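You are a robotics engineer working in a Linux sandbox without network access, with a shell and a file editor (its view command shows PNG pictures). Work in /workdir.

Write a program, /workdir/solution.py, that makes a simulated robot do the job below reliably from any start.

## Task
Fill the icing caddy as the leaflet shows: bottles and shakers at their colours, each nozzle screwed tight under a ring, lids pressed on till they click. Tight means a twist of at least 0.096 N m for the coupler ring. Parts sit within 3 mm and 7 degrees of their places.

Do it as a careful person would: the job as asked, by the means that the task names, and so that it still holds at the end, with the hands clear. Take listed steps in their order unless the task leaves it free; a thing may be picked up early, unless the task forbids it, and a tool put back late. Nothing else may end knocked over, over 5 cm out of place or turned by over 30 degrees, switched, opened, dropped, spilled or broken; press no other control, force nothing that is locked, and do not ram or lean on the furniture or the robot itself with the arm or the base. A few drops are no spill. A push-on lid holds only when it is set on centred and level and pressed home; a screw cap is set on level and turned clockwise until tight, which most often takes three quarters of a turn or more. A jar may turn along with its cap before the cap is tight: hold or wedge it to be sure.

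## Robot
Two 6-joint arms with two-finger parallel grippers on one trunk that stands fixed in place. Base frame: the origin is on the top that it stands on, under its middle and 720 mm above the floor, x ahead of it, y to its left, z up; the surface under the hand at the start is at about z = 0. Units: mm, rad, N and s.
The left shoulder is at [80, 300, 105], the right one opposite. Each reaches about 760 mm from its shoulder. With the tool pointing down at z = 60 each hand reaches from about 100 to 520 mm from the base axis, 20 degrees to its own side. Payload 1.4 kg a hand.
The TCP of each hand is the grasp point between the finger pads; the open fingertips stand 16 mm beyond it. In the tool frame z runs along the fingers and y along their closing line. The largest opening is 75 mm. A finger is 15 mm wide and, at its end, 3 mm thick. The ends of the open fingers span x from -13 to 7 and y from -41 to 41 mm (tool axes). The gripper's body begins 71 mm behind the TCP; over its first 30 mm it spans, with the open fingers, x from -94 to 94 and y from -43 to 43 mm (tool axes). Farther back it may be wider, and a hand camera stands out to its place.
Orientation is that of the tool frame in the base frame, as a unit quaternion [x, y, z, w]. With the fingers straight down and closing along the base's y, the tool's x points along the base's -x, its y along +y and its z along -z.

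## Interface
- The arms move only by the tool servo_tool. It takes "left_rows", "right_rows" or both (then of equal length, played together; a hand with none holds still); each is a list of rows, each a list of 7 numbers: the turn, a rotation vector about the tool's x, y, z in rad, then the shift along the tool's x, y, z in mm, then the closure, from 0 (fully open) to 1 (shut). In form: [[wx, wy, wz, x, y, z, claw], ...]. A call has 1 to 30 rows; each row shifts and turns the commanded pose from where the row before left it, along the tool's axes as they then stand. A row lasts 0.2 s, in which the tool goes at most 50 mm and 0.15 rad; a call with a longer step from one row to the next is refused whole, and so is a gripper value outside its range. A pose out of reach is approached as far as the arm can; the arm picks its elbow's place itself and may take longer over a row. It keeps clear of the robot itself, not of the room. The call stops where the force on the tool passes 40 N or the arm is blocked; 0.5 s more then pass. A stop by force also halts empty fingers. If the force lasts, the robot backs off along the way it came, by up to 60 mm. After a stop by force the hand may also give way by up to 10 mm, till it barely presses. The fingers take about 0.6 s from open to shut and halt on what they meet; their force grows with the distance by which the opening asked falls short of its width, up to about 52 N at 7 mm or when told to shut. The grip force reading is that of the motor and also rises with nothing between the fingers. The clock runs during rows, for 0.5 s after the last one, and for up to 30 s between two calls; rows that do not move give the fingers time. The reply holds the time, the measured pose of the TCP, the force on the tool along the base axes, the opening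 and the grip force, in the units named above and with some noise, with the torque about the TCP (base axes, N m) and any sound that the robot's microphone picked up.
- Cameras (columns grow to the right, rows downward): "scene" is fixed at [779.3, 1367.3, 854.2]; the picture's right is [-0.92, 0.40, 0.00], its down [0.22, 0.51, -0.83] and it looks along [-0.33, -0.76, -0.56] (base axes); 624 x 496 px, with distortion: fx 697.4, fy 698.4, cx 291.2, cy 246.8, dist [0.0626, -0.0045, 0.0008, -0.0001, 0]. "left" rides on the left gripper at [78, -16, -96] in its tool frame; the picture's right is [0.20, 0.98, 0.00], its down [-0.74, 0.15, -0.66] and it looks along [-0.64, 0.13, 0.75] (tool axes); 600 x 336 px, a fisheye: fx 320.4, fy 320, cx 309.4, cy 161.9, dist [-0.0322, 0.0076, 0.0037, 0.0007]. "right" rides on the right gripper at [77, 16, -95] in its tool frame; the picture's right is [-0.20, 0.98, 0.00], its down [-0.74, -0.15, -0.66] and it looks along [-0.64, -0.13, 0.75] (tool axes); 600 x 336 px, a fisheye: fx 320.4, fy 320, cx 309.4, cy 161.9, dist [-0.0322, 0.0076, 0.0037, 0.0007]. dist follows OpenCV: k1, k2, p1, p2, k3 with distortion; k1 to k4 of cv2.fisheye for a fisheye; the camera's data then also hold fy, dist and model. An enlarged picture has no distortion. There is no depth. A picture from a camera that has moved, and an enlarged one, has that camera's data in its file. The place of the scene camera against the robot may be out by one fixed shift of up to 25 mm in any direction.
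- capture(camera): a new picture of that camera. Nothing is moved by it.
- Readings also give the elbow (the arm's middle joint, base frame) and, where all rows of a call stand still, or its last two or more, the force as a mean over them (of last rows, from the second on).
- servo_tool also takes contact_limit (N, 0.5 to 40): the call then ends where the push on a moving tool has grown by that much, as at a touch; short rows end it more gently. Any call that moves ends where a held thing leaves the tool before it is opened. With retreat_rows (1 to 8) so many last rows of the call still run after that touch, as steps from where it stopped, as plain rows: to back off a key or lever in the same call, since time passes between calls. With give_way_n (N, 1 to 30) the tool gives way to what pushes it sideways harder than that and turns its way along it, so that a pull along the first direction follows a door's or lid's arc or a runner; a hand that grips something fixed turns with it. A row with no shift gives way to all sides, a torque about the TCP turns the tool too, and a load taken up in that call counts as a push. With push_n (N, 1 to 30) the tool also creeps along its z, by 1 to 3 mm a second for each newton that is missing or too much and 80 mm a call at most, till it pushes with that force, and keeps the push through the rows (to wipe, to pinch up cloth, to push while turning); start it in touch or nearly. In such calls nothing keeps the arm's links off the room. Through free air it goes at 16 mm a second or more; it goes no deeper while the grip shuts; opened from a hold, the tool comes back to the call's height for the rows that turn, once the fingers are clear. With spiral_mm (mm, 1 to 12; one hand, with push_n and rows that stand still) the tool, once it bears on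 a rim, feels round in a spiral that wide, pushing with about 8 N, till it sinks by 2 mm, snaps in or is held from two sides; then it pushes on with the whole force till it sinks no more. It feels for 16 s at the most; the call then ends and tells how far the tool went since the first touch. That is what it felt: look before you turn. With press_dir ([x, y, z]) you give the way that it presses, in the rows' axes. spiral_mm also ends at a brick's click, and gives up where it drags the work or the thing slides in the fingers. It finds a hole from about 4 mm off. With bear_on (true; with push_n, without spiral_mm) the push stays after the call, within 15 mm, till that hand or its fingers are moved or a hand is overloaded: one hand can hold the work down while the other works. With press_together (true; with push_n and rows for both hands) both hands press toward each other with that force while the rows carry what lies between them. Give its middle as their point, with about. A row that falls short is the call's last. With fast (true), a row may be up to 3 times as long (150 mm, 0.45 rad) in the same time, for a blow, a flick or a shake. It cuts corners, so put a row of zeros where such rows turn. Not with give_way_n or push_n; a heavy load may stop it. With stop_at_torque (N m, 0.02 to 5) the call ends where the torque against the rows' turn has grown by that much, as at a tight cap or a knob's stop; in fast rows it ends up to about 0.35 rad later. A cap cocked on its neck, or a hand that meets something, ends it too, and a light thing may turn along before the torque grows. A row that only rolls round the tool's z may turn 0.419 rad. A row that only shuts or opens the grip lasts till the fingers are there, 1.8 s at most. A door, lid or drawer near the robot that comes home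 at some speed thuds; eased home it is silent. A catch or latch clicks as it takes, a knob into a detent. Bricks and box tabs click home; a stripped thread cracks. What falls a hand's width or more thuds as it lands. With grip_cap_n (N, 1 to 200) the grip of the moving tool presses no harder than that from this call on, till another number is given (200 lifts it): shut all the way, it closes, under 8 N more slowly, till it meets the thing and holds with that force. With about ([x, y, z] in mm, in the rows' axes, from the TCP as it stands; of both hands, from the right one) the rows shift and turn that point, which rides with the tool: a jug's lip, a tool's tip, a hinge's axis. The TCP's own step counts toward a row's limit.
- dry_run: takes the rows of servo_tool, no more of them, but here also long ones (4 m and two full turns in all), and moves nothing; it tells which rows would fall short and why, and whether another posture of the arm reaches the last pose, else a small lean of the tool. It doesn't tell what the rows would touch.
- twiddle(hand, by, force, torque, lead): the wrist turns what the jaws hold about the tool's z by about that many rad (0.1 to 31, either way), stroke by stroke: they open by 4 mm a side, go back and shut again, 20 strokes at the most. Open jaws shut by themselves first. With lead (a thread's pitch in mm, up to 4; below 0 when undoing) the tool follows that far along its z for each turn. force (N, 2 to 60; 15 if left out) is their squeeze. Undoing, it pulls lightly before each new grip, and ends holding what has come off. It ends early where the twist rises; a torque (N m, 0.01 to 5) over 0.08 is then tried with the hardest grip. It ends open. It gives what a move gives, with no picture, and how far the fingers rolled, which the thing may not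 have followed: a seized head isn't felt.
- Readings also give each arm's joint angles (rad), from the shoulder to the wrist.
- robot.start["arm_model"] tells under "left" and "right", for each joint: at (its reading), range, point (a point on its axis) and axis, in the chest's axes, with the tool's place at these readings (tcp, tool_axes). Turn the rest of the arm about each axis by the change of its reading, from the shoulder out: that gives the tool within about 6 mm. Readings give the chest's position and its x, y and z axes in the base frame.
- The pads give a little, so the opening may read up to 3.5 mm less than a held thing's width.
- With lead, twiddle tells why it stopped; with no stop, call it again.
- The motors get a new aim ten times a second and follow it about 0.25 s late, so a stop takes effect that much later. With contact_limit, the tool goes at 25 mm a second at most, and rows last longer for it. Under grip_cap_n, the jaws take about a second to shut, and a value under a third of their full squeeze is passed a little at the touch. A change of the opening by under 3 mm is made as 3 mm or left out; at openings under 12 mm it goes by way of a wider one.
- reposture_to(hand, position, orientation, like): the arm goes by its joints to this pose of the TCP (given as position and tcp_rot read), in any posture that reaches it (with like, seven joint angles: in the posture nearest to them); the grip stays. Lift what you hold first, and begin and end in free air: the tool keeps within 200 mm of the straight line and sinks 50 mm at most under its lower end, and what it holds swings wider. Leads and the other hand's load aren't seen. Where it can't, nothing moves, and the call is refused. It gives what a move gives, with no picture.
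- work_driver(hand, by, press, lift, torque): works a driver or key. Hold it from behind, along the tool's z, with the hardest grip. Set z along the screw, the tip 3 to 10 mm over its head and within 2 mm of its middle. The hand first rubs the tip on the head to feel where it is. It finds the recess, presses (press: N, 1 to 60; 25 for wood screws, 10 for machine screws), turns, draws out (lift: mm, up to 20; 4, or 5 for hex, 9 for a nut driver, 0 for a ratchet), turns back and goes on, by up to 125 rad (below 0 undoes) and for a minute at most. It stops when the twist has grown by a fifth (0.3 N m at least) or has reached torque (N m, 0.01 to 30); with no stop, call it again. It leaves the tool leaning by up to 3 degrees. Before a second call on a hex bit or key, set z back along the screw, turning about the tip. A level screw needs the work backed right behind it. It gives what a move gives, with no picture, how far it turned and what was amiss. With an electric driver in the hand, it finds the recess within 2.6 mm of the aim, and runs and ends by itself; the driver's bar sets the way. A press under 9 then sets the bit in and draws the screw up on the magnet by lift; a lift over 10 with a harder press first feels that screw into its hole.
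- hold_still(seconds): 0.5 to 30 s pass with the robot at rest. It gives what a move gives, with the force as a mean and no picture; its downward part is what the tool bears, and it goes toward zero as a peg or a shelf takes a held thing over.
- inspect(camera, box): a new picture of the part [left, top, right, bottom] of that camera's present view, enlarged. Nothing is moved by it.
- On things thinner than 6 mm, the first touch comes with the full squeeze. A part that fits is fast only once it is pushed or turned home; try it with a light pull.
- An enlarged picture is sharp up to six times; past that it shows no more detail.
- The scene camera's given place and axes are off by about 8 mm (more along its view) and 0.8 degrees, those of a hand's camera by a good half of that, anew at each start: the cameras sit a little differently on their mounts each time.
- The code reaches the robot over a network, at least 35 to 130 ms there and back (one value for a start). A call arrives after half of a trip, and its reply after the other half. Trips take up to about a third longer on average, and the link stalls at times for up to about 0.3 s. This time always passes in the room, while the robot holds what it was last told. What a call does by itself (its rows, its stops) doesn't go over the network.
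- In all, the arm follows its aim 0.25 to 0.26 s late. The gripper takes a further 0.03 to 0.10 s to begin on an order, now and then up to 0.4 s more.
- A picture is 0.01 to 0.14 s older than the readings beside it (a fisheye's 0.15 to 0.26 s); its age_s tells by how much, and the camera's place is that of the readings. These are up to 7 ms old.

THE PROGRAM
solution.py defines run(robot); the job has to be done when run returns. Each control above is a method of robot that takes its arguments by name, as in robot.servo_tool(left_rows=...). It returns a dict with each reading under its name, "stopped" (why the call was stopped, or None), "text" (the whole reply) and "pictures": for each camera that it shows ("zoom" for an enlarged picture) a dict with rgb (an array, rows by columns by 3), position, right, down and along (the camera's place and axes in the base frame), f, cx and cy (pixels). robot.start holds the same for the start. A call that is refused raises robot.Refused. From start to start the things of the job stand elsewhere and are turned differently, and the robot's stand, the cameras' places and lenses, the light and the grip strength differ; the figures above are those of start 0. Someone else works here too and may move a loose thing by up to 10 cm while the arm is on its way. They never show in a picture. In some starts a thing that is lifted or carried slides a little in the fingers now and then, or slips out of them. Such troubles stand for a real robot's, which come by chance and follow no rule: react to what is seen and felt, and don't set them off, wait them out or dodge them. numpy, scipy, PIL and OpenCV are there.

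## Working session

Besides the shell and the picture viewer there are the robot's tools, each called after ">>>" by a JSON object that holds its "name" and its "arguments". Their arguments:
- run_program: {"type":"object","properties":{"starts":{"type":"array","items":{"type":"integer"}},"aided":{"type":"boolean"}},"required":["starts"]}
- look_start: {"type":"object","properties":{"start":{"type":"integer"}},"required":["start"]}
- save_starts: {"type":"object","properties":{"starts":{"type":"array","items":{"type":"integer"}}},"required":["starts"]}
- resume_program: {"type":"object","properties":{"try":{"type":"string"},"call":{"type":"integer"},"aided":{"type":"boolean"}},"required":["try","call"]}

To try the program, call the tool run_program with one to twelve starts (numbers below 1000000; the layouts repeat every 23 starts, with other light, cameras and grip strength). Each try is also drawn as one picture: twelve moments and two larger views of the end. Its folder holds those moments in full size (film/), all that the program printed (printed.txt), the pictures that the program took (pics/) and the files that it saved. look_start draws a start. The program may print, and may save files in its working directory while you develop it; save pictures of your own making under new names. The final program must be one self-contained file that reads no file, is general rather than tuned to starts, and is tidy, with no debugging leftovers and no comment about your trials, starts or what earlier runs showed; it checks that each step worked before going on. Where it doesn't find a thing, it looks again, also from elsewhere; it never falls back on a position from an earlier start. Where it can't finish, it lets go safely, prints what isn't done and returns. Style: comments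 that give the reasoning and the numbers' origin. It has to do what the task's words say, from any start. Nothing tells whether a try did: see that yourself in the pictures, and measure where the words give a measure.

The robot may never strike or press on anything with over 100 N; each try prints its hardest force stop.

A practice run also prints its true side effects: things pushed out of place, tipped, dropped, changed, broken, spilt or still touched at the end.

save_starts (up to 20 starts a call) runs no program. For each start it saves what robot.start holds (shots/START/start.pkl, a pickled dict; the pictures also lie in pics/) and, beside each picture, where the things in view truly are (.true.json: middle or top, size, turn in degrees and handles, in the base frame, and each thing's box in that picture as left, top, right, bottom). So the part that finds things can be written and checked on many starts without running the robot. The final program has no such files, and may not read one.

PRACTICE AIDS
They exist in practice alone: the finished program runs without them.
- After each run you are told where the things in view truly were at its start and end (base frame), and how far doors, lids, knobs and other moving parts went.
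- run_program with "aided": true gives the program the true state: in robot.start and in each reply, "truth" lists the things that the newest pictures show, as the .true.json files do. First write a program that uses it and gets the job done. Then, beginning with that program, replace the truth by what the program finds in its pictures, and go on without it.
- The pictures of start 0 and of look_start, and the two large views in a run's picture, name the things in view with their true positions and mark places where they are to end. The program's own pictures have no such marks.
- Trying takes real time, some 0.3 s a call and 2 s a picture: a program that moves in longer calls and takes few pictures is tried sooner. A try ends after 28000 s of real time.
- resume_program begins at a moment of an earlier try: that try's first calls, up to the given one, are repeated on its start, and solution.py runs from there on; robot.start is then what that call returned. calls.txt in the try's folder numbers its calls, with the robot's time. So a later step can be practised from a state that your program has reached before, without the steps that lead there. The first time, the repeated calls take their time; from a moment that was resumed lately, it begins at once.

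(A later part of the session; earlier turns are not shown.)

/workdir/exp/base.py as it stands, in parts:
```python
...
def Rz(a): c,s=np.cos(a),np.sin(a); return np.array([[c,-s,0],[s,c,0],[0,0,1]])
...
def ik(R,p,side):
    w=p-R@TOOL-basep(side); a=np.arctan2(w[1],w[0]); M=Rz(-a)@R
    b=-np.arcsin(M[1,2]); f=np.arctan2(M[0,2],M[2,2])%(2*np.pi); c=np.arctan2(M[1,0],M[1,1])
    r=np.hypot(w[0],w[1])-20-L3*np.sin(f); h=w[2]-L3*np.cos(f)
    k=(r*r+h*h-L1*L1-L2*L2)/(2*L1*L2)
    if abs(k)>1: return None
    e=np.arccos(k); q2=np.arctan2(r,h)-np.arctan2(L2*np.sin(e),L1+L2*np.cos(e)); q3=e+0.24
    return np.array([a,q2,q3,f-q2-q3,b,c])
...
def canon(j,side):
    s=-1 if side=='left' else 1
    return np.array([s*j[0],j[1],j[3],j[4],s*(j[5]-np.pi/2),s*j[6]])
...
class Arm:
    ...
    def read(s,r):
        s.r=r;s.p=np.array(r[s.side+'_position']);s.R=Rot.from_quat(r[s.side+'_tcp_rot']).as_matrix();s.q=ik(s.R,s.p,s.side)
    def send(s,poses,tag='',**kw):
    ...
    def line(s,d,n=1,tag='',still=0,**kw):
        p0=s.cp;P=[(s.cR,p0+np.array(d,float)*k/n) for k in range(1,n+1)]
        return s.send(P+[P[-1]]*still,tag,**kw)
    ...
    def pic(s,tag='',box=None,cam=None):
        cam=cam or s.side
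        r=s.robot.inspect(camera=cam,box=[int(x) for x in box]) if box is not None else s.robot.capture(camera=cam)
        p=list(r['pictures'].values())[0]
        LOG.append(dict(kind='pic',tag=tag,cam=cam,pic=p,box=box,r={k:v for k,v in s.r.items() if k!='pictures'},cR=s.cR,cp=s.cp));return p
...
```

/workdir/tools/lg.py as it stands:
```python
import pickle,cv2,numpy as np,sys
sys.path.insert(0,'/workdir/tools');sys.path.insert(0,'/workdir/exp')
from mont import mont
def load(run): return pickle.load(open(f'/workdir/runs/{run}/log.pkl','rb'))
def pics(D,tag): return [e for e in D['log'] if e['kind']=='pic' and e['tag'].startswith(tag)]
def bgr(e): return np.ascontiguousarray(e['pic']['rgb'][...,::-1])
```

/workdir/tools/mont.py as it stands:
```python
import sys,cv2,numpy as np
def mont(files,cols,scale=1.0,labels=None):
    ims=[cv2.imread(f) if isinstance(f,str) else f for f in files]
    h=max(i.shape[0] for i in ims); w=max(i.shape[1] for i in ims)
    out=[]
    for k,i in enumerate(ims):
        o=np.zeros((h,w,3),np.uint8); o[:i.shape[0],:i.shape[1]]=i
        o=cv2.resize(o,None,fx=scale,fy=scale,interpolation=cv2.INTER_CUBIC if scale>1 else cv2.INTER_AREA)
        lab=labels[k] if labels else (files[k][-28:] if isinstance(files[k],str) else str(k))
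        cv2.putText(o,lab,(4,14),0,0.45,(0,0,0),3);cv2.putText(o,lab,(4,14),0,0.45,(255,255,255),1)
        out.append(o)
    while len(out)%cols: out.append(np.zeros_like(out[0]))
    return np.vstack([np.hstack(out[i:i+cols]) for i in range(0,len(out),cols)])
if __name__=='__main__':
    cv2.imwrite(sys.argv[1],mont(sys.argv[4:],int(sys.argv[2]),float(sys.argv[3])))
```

View /workdir/v/a.png

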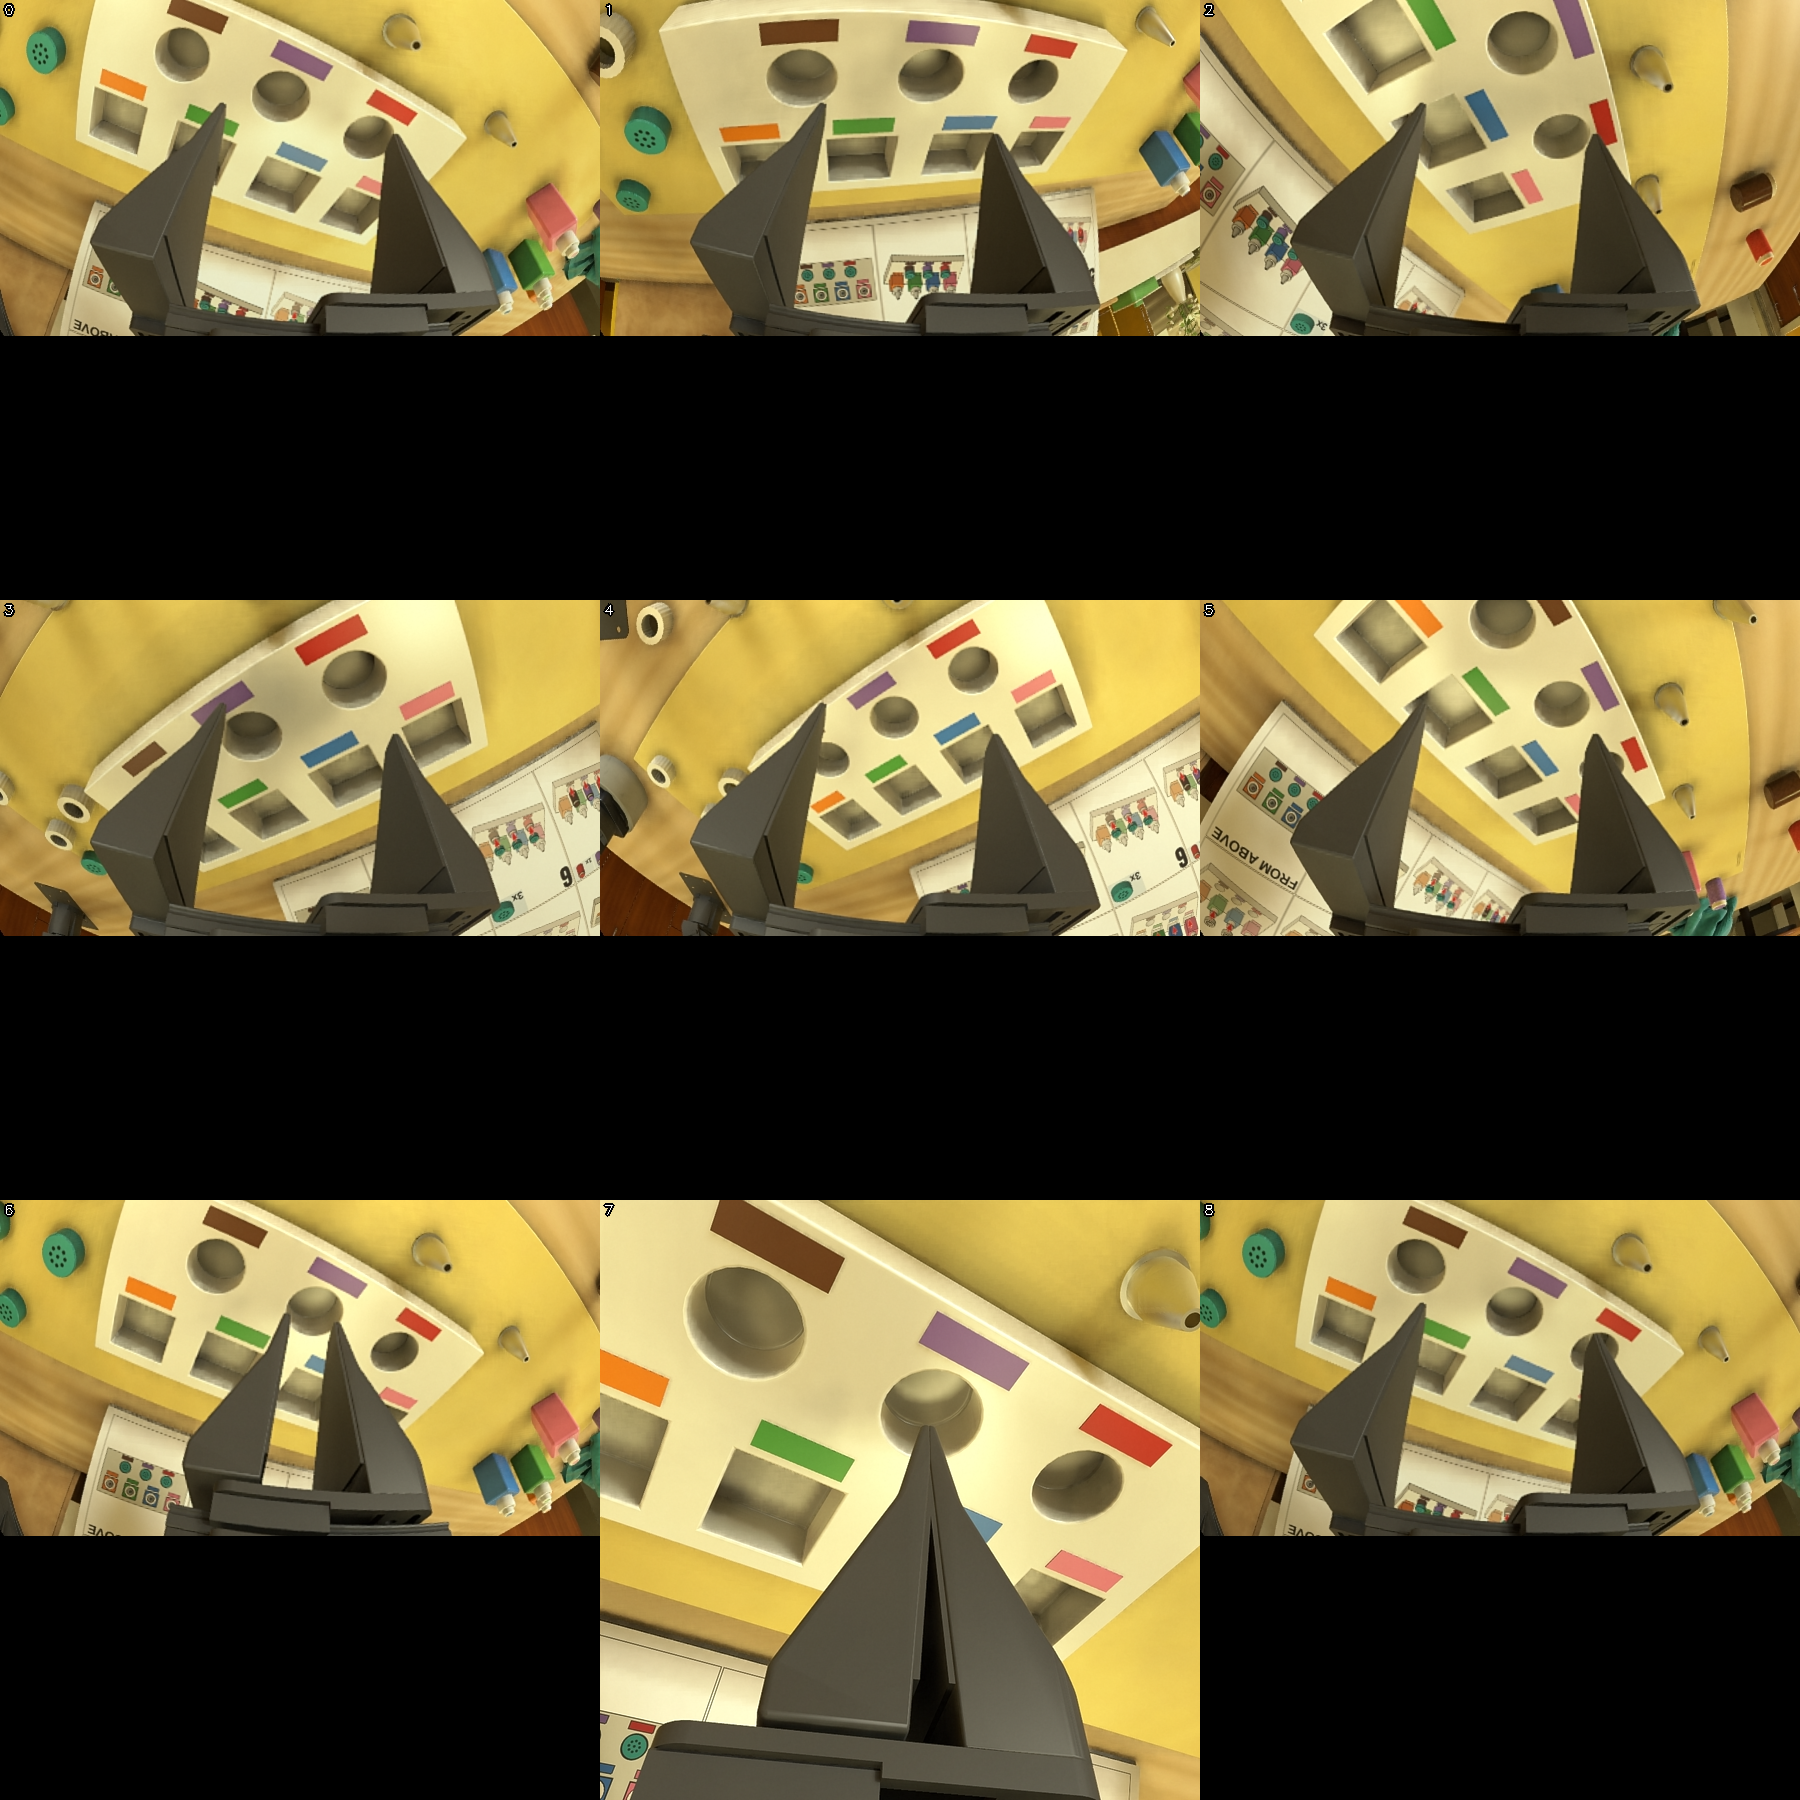

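View /workdir/v/b.png

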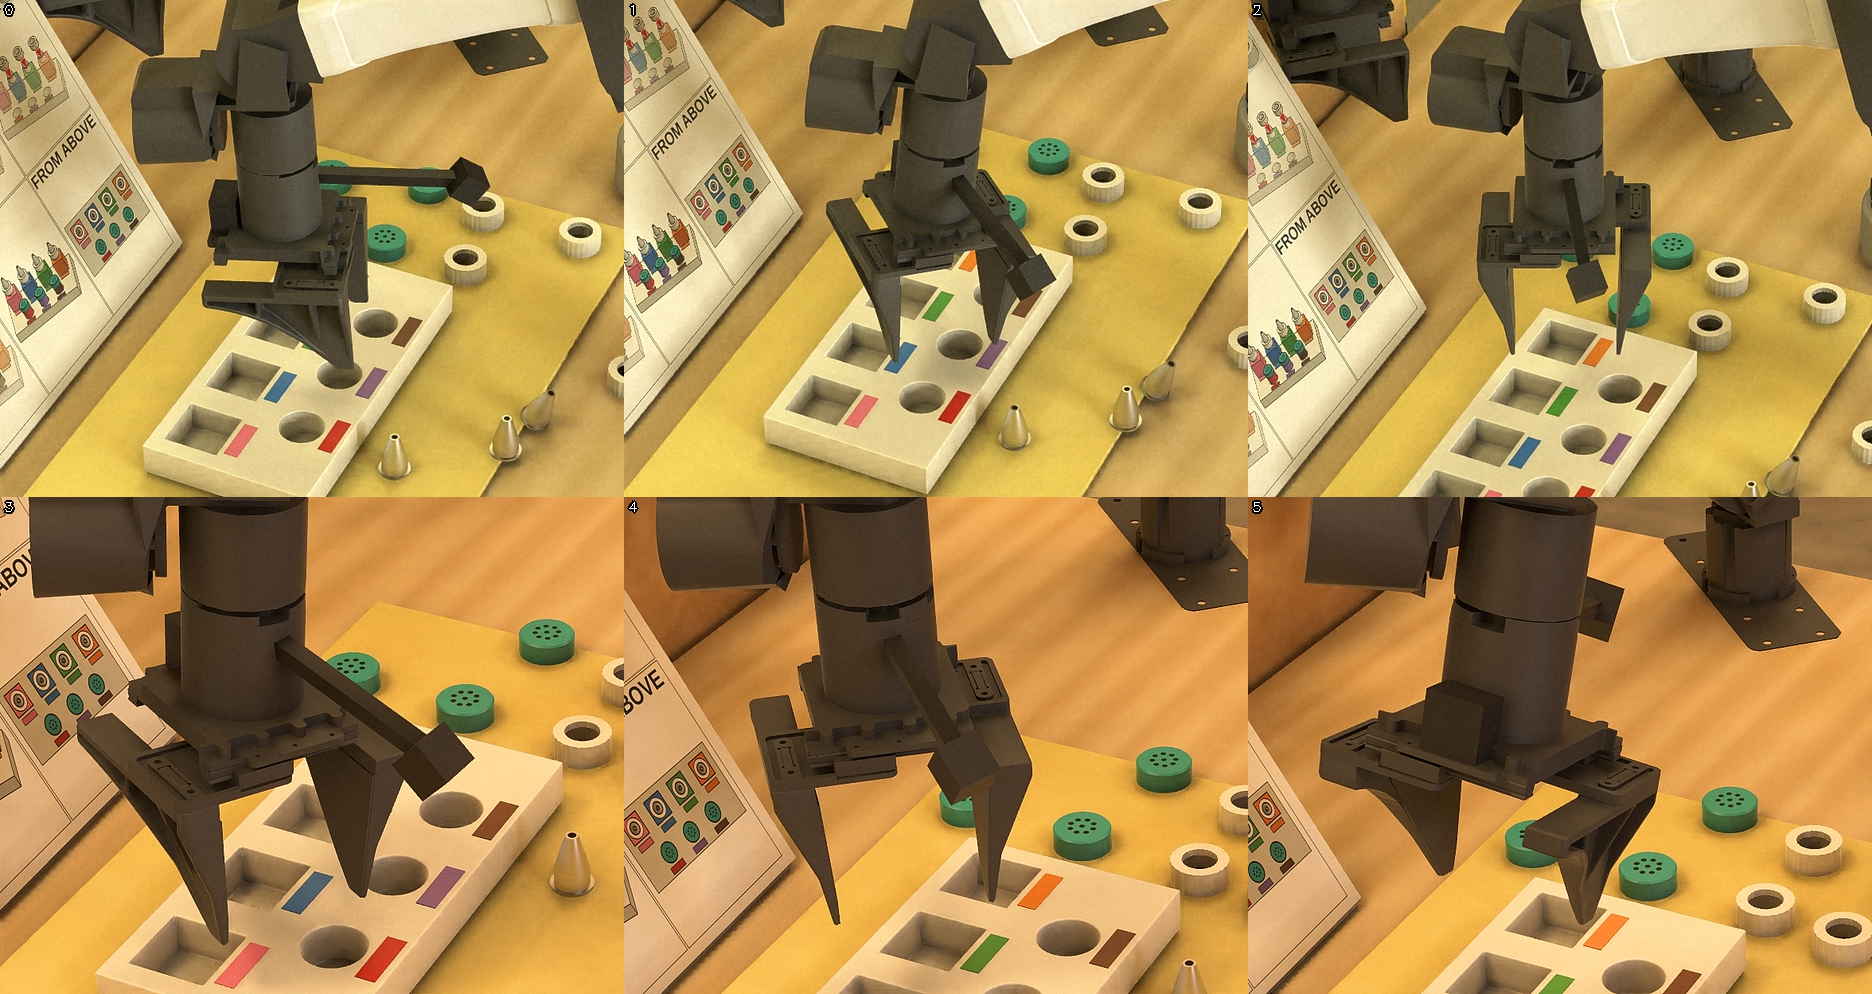

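```bash
cd /workdir; python3 - <<'E'
import sys;sys.path.insert(0,'tools')
from lg import *
from base import *
D=load('007_start8'); e=pics(D,'caddy')[0]; cam=e['pic']
C=np.array([412.5,232.3,30]); a=np.radians(45)
ex=np.array([-np.cos(a),-np.sin(a),0]); ey=np.array([np.sin(a),-np.cos(a),0])
s=5
X,Y=np.meshgrid(np.arange(-160,160,1/s),np.arange(90,-90,-1/s))
P=C+X[...,None]*ex+Y[...,None]*ey
d=P-cam['position'];z=d@cam['along']
u=(cam['cx']+cam['f']*(d@cam['right'])/z).astype('f4');v=(cam['cy']+cam['f']*(d@cam['down'])/z).astype('f4')
o=cv2.remap(bgr(e),u,v,cv2.INTER_CUBIC)
for x in range(-160,160,20): cv2.line(o,((x+160)*s,0),((x+160)*s,12),(0,0,0)); cv2.putText(o,str(x),((x+160)*s,25),0,.45,(0,0,0))
cv2.imwrite('v/a.png',o)
E
```

```text
(no output)
```

View /workdir/v/a.png

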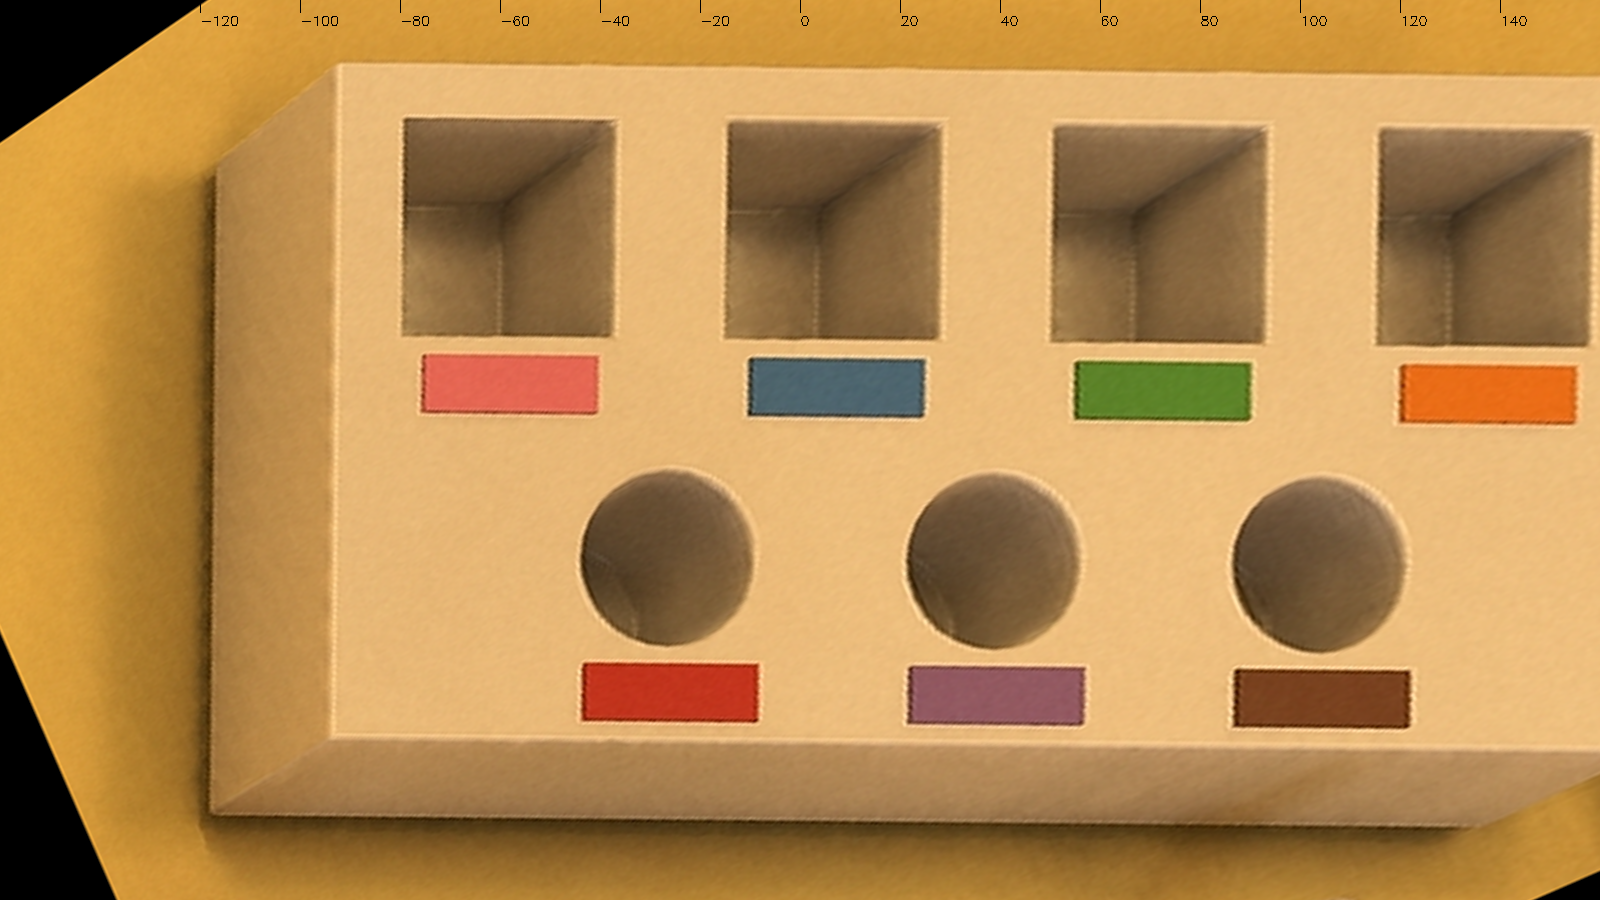

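```bash
cd /workdir; mkdir -p src; cat > exp/vis0.py <<'E'
import numpy as np, cv2
from scipy.spatial.transform import Rotation as Rot
def rotvec(v): return cv2.Rodrigues(np.asarray(v,float))[0]
def rotlog(R): return Rot.from_matrix(R).as_rotvec()
def unit(v): v=np.asarray(v,float); return v/np.maximum(np.linalg.norm(v,axis=-1,keepdims=True),1e-12)
class View:
    def __init__(s,pic):
        s.rgb=pic['rgb']; s.h,s.w=s.rgb.shape[:2]
        U,_,Vt=np.linalg.svd(np.c_[pic['right'],pic['down'],pic['along']]); s.R=U@Vt; s.p=np.array(pic['position'],float)
        s.f=np.array([pic['f'],pic.get('fy',pic['f'])]); s.c=np.array([pic['cx'],pic['cy']]); s.model=pic.get('model'); s.k=pic.get('dist')
        s.img=cv2.GaussianBlur(s.rgb.astype('f4'),(0,0),.7); s._o=None
    def pixel(s,P):
        z=np.maximum(P[...,2:],1e-3); xy=P[...,:2]/z
        if s.model=='fisheye':
            r=np.maximum(np.linalg.norm(P[...,:2],axis=-1,keepdims=True),1e-9); t=np.arctan2(r,P[...,2:]); t2=np.minimum(t,1.3)**2; k=s.k
            xy=P[...,:2]/r*t*(1+t2*(k[0]+t2*(k[1]+t2*(k[2]+t2*k[3]))))
        elif s.model:
            k=s.k;x,y=xy[...,0],xy[...,1];r2=np.minimum(x*x+y*y,2);g=1+r2*(k[0]+r2*(k[1]+r2*k[4]))
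            xy=np.stack([x*g+2*k[2]*x*y+k[3]*(r2+2*x*x),y*g+k[2]*(r2+2*y*y)+2*k[3]*x*y],-1)
        return xy*s.f+s.c
    def ray(s,uv):
        uv=np.asarray(uv,float).reshape(-1,1,2);K=np.array([[s.f[0],0,s.c[0]],[0,s.f[1],s.c[1]],[0,0,1]])
        if s.model=='fisheye': xy=cv2.fisheye.undistortPoints(uv,K,np.array(s.k,float))
        else: xy=cv2.undistortPoints(uv,K,np.array(s.k,float) if s.model else None)
        return unit(np.c_[xy.reshape(-1,2),np.ones(len(uv))])
    def normals(s,P,T):
        u=s.pixel(P);t=unit(s.pixel(P+.05*T)-u);return u,np.stack([-t[:,1],t[:,0]],1)
    def inside(s,u,m=3): return (u[:,0]>m)&(u[:,1]>m)&(u[:,0]<s.w-1-m)&(u[:,1]<s.h-1-m)
    def find(s,u,n,reach,along=1.5):
        d=np.arange(-reach-1,reach+1.01,.5);t=np.stack([n[:,1],-n[:,0]],1);prof=0
        for a in(-along,0,along):
            g=(u[:,None]+a*t[:,None]+d[None,:,None]*n[:,None]).astype('f4')
            prof=prof+cv2.remap(s.img,g[...,0],g[...,1],cv2.INTER_CUBIC,borderMode=cv2.BORDER_REPLICATE)/3
        G=np.linalg.norm(prof[:,2:]-prof[:,:-2],axis=2);d=d[1:-1]
        pk=(G[:,1:-1]>=G[:,:-2])&(G[:,1:-1]>G[:,2:]);sc=pk*G[:,1:-1]*np.exp(-.5*(d[1:-1]/reach)**2)
        i=sc.argmax(1)+1;r=np.arange(len(u));a,b,c=G[r,i-1],G[r,i],G[r,i+1]
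        return d[i]+.25*(a-c)/np.minimum(a-2*b+c,-1e-6),b*(sc.max(1)>0)
    def oriented(s):
        if s._o is None:
            gx,gy=cv2.Sobel(s.img,-1,1,0)/8,cv2.Sobel(s.img,-1,0,1)/8
            xx,xy,yy=(gx*gx).sum(2),(gx*gy).sum(2),(gy*gy).sum(2);m=np.sqrt(xx+yy)+1e-6;o=[]
            for k in range(8):
                a=k*np.pi/4;c=((xx-yy)*np.cos(a)+2*xy*np.sin(a))/m**2
                o.append(cv2.GaussianBlur((np.clip(c,0,1)**2*m*m/(m*m+64)).astype('f4'),(0,0),1.5))
            s._o=np.stack(o)
        return s._o
    def slide(s,u,n,reach,step=2):
        o=s.oriented();b=np.round(np.arctan2(n[:,1],n[:,0])/(np.pi/8)).astype(int)%8
        d=np.arange(-reach,reach+1,step);ui=np.round(u).astype(int)
        X=np.clip(ui[:,0,None,None]+d[None,None,:],0,s.w-1);Y=np.clip(ui[:,1,None,None]+d[None,:,None],0,s.h-1)
        S=o[b[:,None,None],Y,X].sum(0);j,i=np.unravel_index(S.argmax(),S.shape);return np.array([d[i],d[j]]),S.max()
def seg(a,b,step,trim=.12):
    a,b=np.array(a,float),np.array(b,float);n=max(2,int(np.linalg.norm(b-a)/step));m=min(trim,1.5/np.linalg.norm(b-a));t=np.linspace(m,1-m,n)[:,None]
    return a+(b-a)*t,np.tile(unit(b-a),(n,1))
def rect(x,y,w,h,z,step):
    c=[(x-w/2,y-h/2,z),(x+w/2,y-h/2,z),(x+w/2,y+h/2,z),(x-w/2,y+h/2,z)]
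    return [seg(c[i],c[(i+1)%4],step) for i in range(4)]
def circ(x,y,r,z,n):
    a=np.arange(n)*2*np.pi/n;return np.c_[x+r*np.cos(a),y+r*np.sin(a),np.full(n,z)],np.c_[-np.sin(a),np.cos(a),np.zeros(n)]
def join(L): return np.vstack([l[0] for l in L]),np.vstack([l[1] for l in L])
def draw(v,u,col=(0,0,255),scale=2,img=None):
    o=cv2.resize(np.ascontiguousarray(v.rgb[...,::-1]),None,fx=scale,fy=scale,interpolation=cv2.INTER_CUBIC) if img is None else img
    for p in u:
        if abs(p).max()<5000: cv2.circle(o,(int(((p[0]+.5)*scale-.5)*8),int(((p[1]+.5)*scale-.5)*8)),8,col,-1,cv2.LINE_AA,3)
    return o
E
cat > exp/a1.py <<'E'
import sys;sys.path.insert(0,'tools')
from lg import *
from base import *
from vis0 import *
from scipy.optimize import least_squares
S0=dict(sq=43.,yb=35.3,rr=17.6,ys=-31.,lw=36.,lh=12.,ylb=3.7,yls=-58.4,L=268.,W=136.,y0=0.)
def caddy(S):
    E=[];p=66
    for i in range(4): E+=rect((i-1.5)*p,S['yb'],S['sq'],S['sq'],0,7)if 0 else [seg(*ab,S['sq']/6.5) for ab in sides((i-1.5)*p,S['yb'],S['sq'],S['sq'])]+[seg(*ab,st) for ab,st in zip(sides((i-1.5)*p,S['ylb'],S['lw'],S['lh']),[S['lw']/7.5,S['lh']/3.5]*2)]
    for i in range(3): E+=[circ((i-1)*p,S['ys'],S['rr'],0,24)]+[seg(*ab,st) for ab,st in zip(sides((i-1)*p,S['yls'],S['lw'],S['lh']),[S['lw']/7.5,S['lh']/3.5]*2)]
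    E+=[seg(*ab,st) for ab,st in zip(sides(0,S['y0'],S['L'],S['W']),[S['L']/20.5,S['W']/10.5]*2)]
    return join(E)
def sides(x,y,w,h):
    c=[(x-w/2,y-h/2,0),(x+w/2,y-h/2,0),(x+w/2,y+h/2,0),(x-w/2,y+h/2,0)];return [(c[i],c[(i+1)%4]) for i in range(4)]
def fingermask(v):
    hsv=cv2.cvtColor(v.rgb,cv2.COLOR_RGB2HSV);return hsv
def refine(v,R,t,P,T,mask,reaches=(6,4,3,2,1.5,1.5)):
    for reach in reaches:
        Pc=P@R.T+t;u,n=v.normals(Pc,T@R.T);k=v.inside(u);ui=np.round(u[k]).astype(int);k[k]=~mask[ui[:,1],ui[:,0]]
        d,g=v.find(u[k],n[k],reach);tgt=u[k]+d[:,None]*n[k];w0=g*g/(g*g+100)
        for it in range(3):
            Q=P[k]@R.T;Pc=Q+t;uu=v.pixel(Pc);r=((tgt-uu)*n[k]).sum(1)
            Jt=np.stack([((v.pixel(Pc+.01*e)-uu)*n[k]).sum(1)/.01 for e in np.eye(3)],1);J=np.c_[np.cross(Q,Jt),Jt]
            w=w0/(1+(r/(reach/4))**2);x=np.linalg.solve(J.T@(J*w[:,None])+np.diag([100,100,100,.001,.001,.001]),J.T@(w*r));R=rotvec(x[:3])@R;t=t+x[3:]
    return R,t,dict(k=k,tgt=tgt,n=n[k],w=w,r=r,H=J.T@(J*w[:,None]))
if __name__=='__main__':
  P,T=caddy(S0);OUT={}
  for run,C,yaw in(('007_start3',(353,170),-135),('007_start8',(388,205),-135),('007_start2',(350,-480),-90)):
    D=load(run);E=[e for e in D['log'] if e['kind']=='pic' and e['cam']!='scene' and e['box'] is None and e['tag'] in('pose','step')]
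    med=np.median([e['pic']['rgb'].max(2) for e in E[:26]],0);mask=cv2.dilate((med<110).astype('u1'),np.ones((9,9)))>0
    Rw=Rz(np.radians(yaw));tw=np.array([*C,30.]);res=[];ims=[];dR=np.eye(3)
    for j,e in enumerate(E):
        v=View(e['pic']);best=None
        for dz in(-10,0,10):
          for a in np.radians([-6,-3,0,3,6]):
            R=v.R.T@Rz(a)@Rw;t=v.R.T@(tw+[0,0,dz]-v.p)
            for dx in ([(0,0)] if j else [(x,y) for x in(-20,0,20) for y in(-20,0,20)]):
              t2=t+v.R.T@[*dx,0]
              for _ in range(2):
                u,n=v.normals(P@R.T+t2,T@R.T);k=v.inside(u);sh,sc=v.slide(u[k],n[k],36 if not _ else 8,3 if not _ else 2)
                c=u[k].mean(0);r0,r1=v.ray([c,c+sh]);Q=rotvec(np.cross(r0,r1));R2,t3=Q@R,Q@t2
                break
              if best is None or sc>best[0]:best=(sc,R2,t3)
        R,t,I=refine(v,best[1],best[2],P,T,mask,(10,8,6,4,3,2,1.5,1.5))
        good=((abs(I['r'])<.7)&(I['w']>.2)).mean()
        if j==0: tw=v.R@t+v.p
        res.append(dict(R=R,t=t,I=I,e={k:x for k,x in e.items() if k!='pic'},cam={k:x for k,x in e['pic'].items() if k!='rgb'},good=good))
        if j<9: ims.append(draw(v,v.pixel(P@R.T+t),scale=1))
    print(run,np.array([r['good'] for r in res]));OUT[run]=res
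    if run=='007_start3': cv2.imwrite('v/a.png',mont(ims[:6],3))
  pickle.dump(OUT,open('exp/a1.pkl','wb'))
E
time python3 exp/a1.py
```

```text
007_start3 [0.84 0.79 0.86 0.75 0.88 0.88 0.86 0.9  0.85 0.92 0.91 0.9  0.87 0.89 0.84 0.92 0.84 0.88 0.86 0.83 0.83 0.77 0.8  0.86 0.9  0.84 0.81 0.82 0.81 0.8  0.81 0.81 0.81 0.81 0.84 0.85 0.85 0.84 0.81
 0.82 0.82 0.82 0.8  0.81 0.81]
007_start8 [0.89 0.88 0.82 0.77 0.87 0.86 0.87 0.86 0.83 0.86 0.77 0.89 0.87 0.92 0.88 0.87 0.82 0.89 0.86 0.93 0.8  0.92 0.85 0.82 0.81 0.85 0.85 0.85 0.83 0.85 0.85 0.86 0.86 0.84 0.84 0.88 0.88 0.86 0.83
 0.82 0.84 0.83 0.83 0.83 0.82]
007_start2 [0.89 0.8  0.82 0.78 0.82 0.86 0.9  0.72 0.8  0.93 0.86 0.79 0.86 0.94 0.77 0.83 0.76 0.97 0.72 0.85 0.87 0.95 0.82 0.92 0.86 0.93 0.79 0.79 0.82 0.85 0.86 0.82 0.8  0.79 0.8  0.79 0.78 0.8  0.77
 0.78 0.8  0.81 0.8  0.83 0.81]
real	0m10.980s
user	0m10.104s
sys	0m0.588s
```

```bash
cd /workdir; cat > exp/a2.py <<'E'
import sys;sys.path.insert(0,'tools');sys.path.insert(0,'exp')
from a1 import *
OUT=pickle.load(open('exp/a1.pkl','rb'));S=dict(S0);keys=list(S)
Ds={r:load(r) for r in OUT}
for outer in range(3):
    P,T=caddy(S);dP=[(caddy({**S,k:S[k]+.01})[0]-P)/.01 for k in keys];A=np.zeros((len(keys),)*2);b=np.zeros(len(keys));allr=[]
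    for run,res in OUT.items():
        E=[e for e in Ds[run]['log'] if e['kind']=='pic' and e['cam']!='scene' and e['box'] is None and e['tag'] in('pose','step')]
        med=np.median([e['pic']['rgb'].max(2) for e in E[:26]],0);mask=cv2.dilate((med<110).astype('u1'),np.ones((9,9)))>0
        for e,r in zip(E,res):
            v=View(e['pic']);R,t,I=refine(v,r['R'],r['t'],P,T,mask,(2,1.5));r.update(R=R,t=t,I=I)
            if e['tag']!='pose':continue
            k=I['k'];Q=P[k]@R.T;Pc=Q+t;uu=v.pixel(Pc);n=I['n']
            Jt=np.stack([((v.pixel(Pc+.01*x)-uu)*n).sum(1)/.01 for x in np.eye(3)],1);J=np.c_[np.cross(Q,Jt),Jt]
            Js=np.stack([((d[k]@R.T)*Jt).sum(1) for d in dP],1);w=I['w'][:,None];rr=((I['tgt']-uu)*n).sum(1)
            Hi=np.linalg.inv(J.T@(J*w));B=J.T@(Js*w);A+=Js.T@(Js*w)-B.T@Hi@B;b+=Js.T@(w[:,0]*rr)-B.T@Hi@(J.T@(w[:,0]*rr));allr.append(np.median(abs(rr)))
    x=np.linalg.solve(A+np.diag([1e6 if k=='y0' else 1e-3 for k in keys]),b)
    for k,d in zip(keys,x):S[k]+=d
    print({k:round(float(v),2) for k,v in S.items()},np.mean(allr))
pickle.dump(OUT,open('exp/a2.pkl','wb'))
E
python3 exp/a2.py
cat > exp/a3.py <<'E'
import sys;sys.path.insert(0,'tools');sys.path.insert(0,'exp')
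from a1 import *
OUT=pickle.load(open('exp/a2.pkl','rb'))
def mount(st,side):
    p=st['pictures'][side];m=st['arm_model'][side];R=np.array(m['tool_axes']).T;v=View(p)
    U,_,Vt=np.linalg.svd(R);R=U@Vt
    return R.T@v.R,R.T@(v.p-np.array(m['tcp'])-[0,0,105])
for run,res in OUT.items():
    side='right' if run.endswith('2') else 'left';st=load(run)['start'];MR,Mp=mount(st,side)
    print(run,Mp)
    for j,r in enumerate(res):
        c=r['cam'];U,_,Vt=np.linalg.svd(np.c_[c['right'],c['down'],c['along']]);Rc=U@Vt;Rt=Rc@MR.T;pt=c['position']-Rt@Mp
        r['q']=ik(Rt,pt,side);r['Rt']=Rt;r['pt']=pt;rd=r['e']['r']
        r['qc']=ik(r['e']['cR'],r['e']['cp'],side);r['qj']=canon(rd[side+'_joint angles'],side)
        Rw=Rc@r['R'];tw=Rc@r['t']+c['position']
        if j<26 and run.endswith('3'):print(j,'q',r['q'],'qj-q',(r['qj']-r['q'])*1000,'dp',pt-rd[side+'_position'],'caddy',tw,np.degrees(Rw[:2,2]),np.degrees(np.arctan2(Rw[1,0],Rw[0,0])).round(1))
    OUT[run]=dict(res=res,MR=MR,Mp=Mp,side=side)
pickle.dump(OUT,open('exp/a3.pkl','wb'))
E
python3 exp/a3.py
```

```text
{'sq': 43.23, 'yb': 35.09, 'rr': 17.51, 'ys': -31.02, 'lw': 35.61, 'lh': 11.68, 'ylb': 3.57, 'yls': -58.22, 'L': 267.49, 'W': 135.89, 'y0': 0.0} 0.2716511657859103
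{'sq': 43.3, 'yb': 35.03, 'rr': 17.48, 'ys': -31.03, 'lw': 35.4, 'lh': 11.56, 'ylb': 3.52, 'yls': -58.15, 'L': 267.33, 'W': 135.86, 'y0': 0.0} 0.20656324725583403
{'sq': 43.32, 'yb': 35.01, 'rr': 17.46, 'ys': -31.03, 'lw': 35.29, 'lh': 11.51, 'ylb': 3.5, 'yls': -58.12, 'L': 267.26, 'W': 135.86, 'y0': 0.0} 0.19609454890440697
007_start3 [ 78.24 -16.38 -94.85]
0 q [-0.42  0.36  1.51  1.3   0.    0.08] qj-q [ 0.66  0.7   0.05 -0.51 -0.21  1.95] dp [ 0.02 -0.1   0.06] caddy [377.43 132.66  24.72] [0.03 2.83] -135.5
1 q [-0.63  0.14  1.86  0.89 -0.17  0.26] qj-q [-0.26  2.39 -0.26  2.37  0.71 -1.26] dp [ 0.42 -0.37  0.22] caddy [381.55 131.06  25.7 ] [-0.13  2.26] -137.0
2 q [-0.35  0.43  1.48  1.22 -0.02 -0.54] qj-q [-0.41  0.62 -0.57 -1.03 -1.49  3.5 ] dp [-0.63 -0.19  0.2 ] caddy [374.74 137.42  25.43] [0.35 3.  ] -135.3
3 q [-0.47  0.2   1.79  1.02 -0.02  1.08] qj-q [ 0.13  0.46  1.35  0.53 -0.17 -2.89] dp [ 0.31 -0.27  0.54] caddy [374.09 129.02  26.15] [0.27 2.37] -137.5
4 q [-0.48  0.21  1.61  1.34 -0.02  1.13] qj-q [ 0.42  0.13  1.79 -4.77 -0.93 -1.13] dp [-0.6  -0.08  0.4 ] caddy [365.33 129.6   23.38] [1.85 2.09] -136.5
5 q [-0.48  0.28  1.6   1.17  0.04 -0.47] qj-q [ 0.64 -0.71  0.12 -0.62 -0.76  3.27] dp [-0.   -0.34 -0.03] caddy [378.33 132.14  23.5 ] [0.14 2.93] -135.7
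6 q [-0.69  0.31  1.57  1.25  0.01  1.25] qj-q [ 1.19  0.09 -0.25 -0.23 -0.92 -3.27] dp [ 0.06 -0.29  0.17] caddy [371.5  129.65  20.25] [1.11 2.3 ] -137.2
7 q [-0.35 -0.21  2.09  0.91  0.17  1.26] qj-q [-1.97  1.87 -0.5   1.55 -2.5  -1.09] dp [ 0.05 -0.14  0.35] caddy [379.81 122.44  32.38] [-0.85  2.82] -136.9
8 q [-0.51  0.36  1.55  1.23  0.01 -0.42] qj-q [-0.56 -1.1   0.35 -1.53 -0.    3.94] dp [-0.14 -0.01  0.08] caddy [375.48 135.64  23.38] [0.62 2.42] -135.4
9 q [-0.5  -0.03  1.79  1.13 -0.13 -1.02] qj-q [ 0.03  1.53  0.08 -0.64  1.54  5.83] dp [ 0.03 -0.06 -0.04] caddy [382.23 135.77  24.93] [-0.34  2.24] -135.6
10 q [-0.34  0.34  1.57  1.22 -0.02 -0.74] qj-q [ 0.58 -0.31  1.03 -2.9  -2.06 -3.29] dp [-0.65  0.07  0.14] caddy [374.17 137.88  26.49] [0.3  3.09] -136.7
11 q [-0.44 -0.04  1.74  1.23  0.08  1.16] qj-q [-1.51 -0.09  0.36 -0.35 -1.69 -6.41] dp [ 0.07 -0.2   0.32] caddy [374.27 121.55  25.73] [0.2  2.31] -138.0
12 q [-0.45  0.47  1.3   1.36  0.01  1.05] qj-q [ 1.31 -1.07  0.9  -2.05 -1.02  1.65] dp [-0.57  0.1   0.41] caddy [368.84 132.49  24.57] [0.91 2.05] -136.0
13 q [-0.54 -0.    1.9   0.91  0.01 -0.36] qj-q [ 0.36  0.79 -1.71  1.1  -0.9   4.56] dp [-0.1  -0.24 -0.16] caddy [381.32 129.5   26.2 ] [-0.11  2.8 ] -136.3
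14 q [-0.54  0.38  1.46  1.29  0.01  1.33] qj-q [-0.16  1.14  2.   -2.05 -0.62 -2.77] dp [-0.05 -0.2   0.7 ] caddy [369.77 131.67  22.45] [1.02 2.26] -137.1
15 q [-0.54 -0.32  2.04  1.09  0.02  1.  ] qj-q [ 0.38  1.33  1.01  0.84 -1.32  1.15] dp [ 0.03 -0.1   0.42] caddy [378.01 120.79  27.3 ] [0.19 2.39] -136.6
16 q [-0.5   0.32  1.58  1.22  0.01 -0.07] qj-q [-0.07 -0.95  3.48 -2.37 -0.1   3.06] dp [0.15 0.03 0.36] caddy [377.73 135.18  24.52] [0.59 2.56] -135.2
17 q [-0.64 -0.02  1.81  1.1  -0.15  0.35] qj-q [ 0.74  1.17 -0.69  0.81  0.72 -2.28] dp [ 0.02 -0.23  0.09] caddy [378.85 126.81  23.17] [0.54 1.97] -137.4
18 q [-0.62  0.26  1.52  1.35 -0.02 -0.03] qj-q [-0.19  0.15  1.8  -4.05 -0.52  2.65] dp [-0.6   0.04  0.7 ] caddy [373.46 132.61  20.17] [1.57 2.68] -135.4
19 q [-0.52  0.45  1.42  1.37 -0.04 -0.25] qj-q [-0.05 -1.04 -0.39 -0.43  1.17  1.34] dp [-0.19 -0.02  0.05] caddy [375.07 137.86  22.04] [0.86 2.54] -135.2
20 q [-0.67  0.29  1.69  1.19 -0.01  1.1 ] qj-q [ 0.04 -1.37  2.17  0.26 -0.27 -2.66] dp [ 0.39 -0.45  0.05] caddy [372.65 128.54  21.51] [1.17 2.82] -137.0
21 q [-0.53  0.25  1.68  1.24 -0.01  0.5 ] qj-q [ 0.91  0.34  0.46 -0.56  0.53  2.77] dp [ 0.02 -0.13  0.56] caddy [374.66 132.47  23.98] [0.84 2.69] -135.2
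22 q [-0.48  0.38  1.55  1.23 -0.01  0.33] qj-q [ 0.59  0.75  1.8  -0.94  0.35  2.64] dp [ 0.16 -0.14  0.39] caddy [376.91 132.98  23.85] [0.4  2.93] -135.4
23 q [-0.61 -0.    2.03  0.81  0.07  1.49] qj-q [ 1.11  0.8  -3.16  2.28 -0.72 -3.23] dp [-0.2   0.13 -0.72] caddy [374.   126.63  24.03] [0.26 2.21] -137.8
24 q [-0.43  0.48  1.39  1.25  0.01  0.41] qj-q [-0.34  0.05  0.82 -0.89  0.97  3.59] dp [-0.22 -0.04  0.26] caddy [374.1  135.66  23.86] [0.53 2.49] -135.3
25 q [-0.39 -0.25  2.23  0.8   0.15  0.9 ] qj-q [-1.53  1.83 -0.76  3.38 -1.19 -2.74] dp [ 0.61 -0.25  0.38] caddy [380.97 123.77  32.88] [-1.01  2.65] -137.4
007_start8 [ 78.17 -16.16 -95.14]
007_start2 [ 78.64  16.08 -96.93]
```

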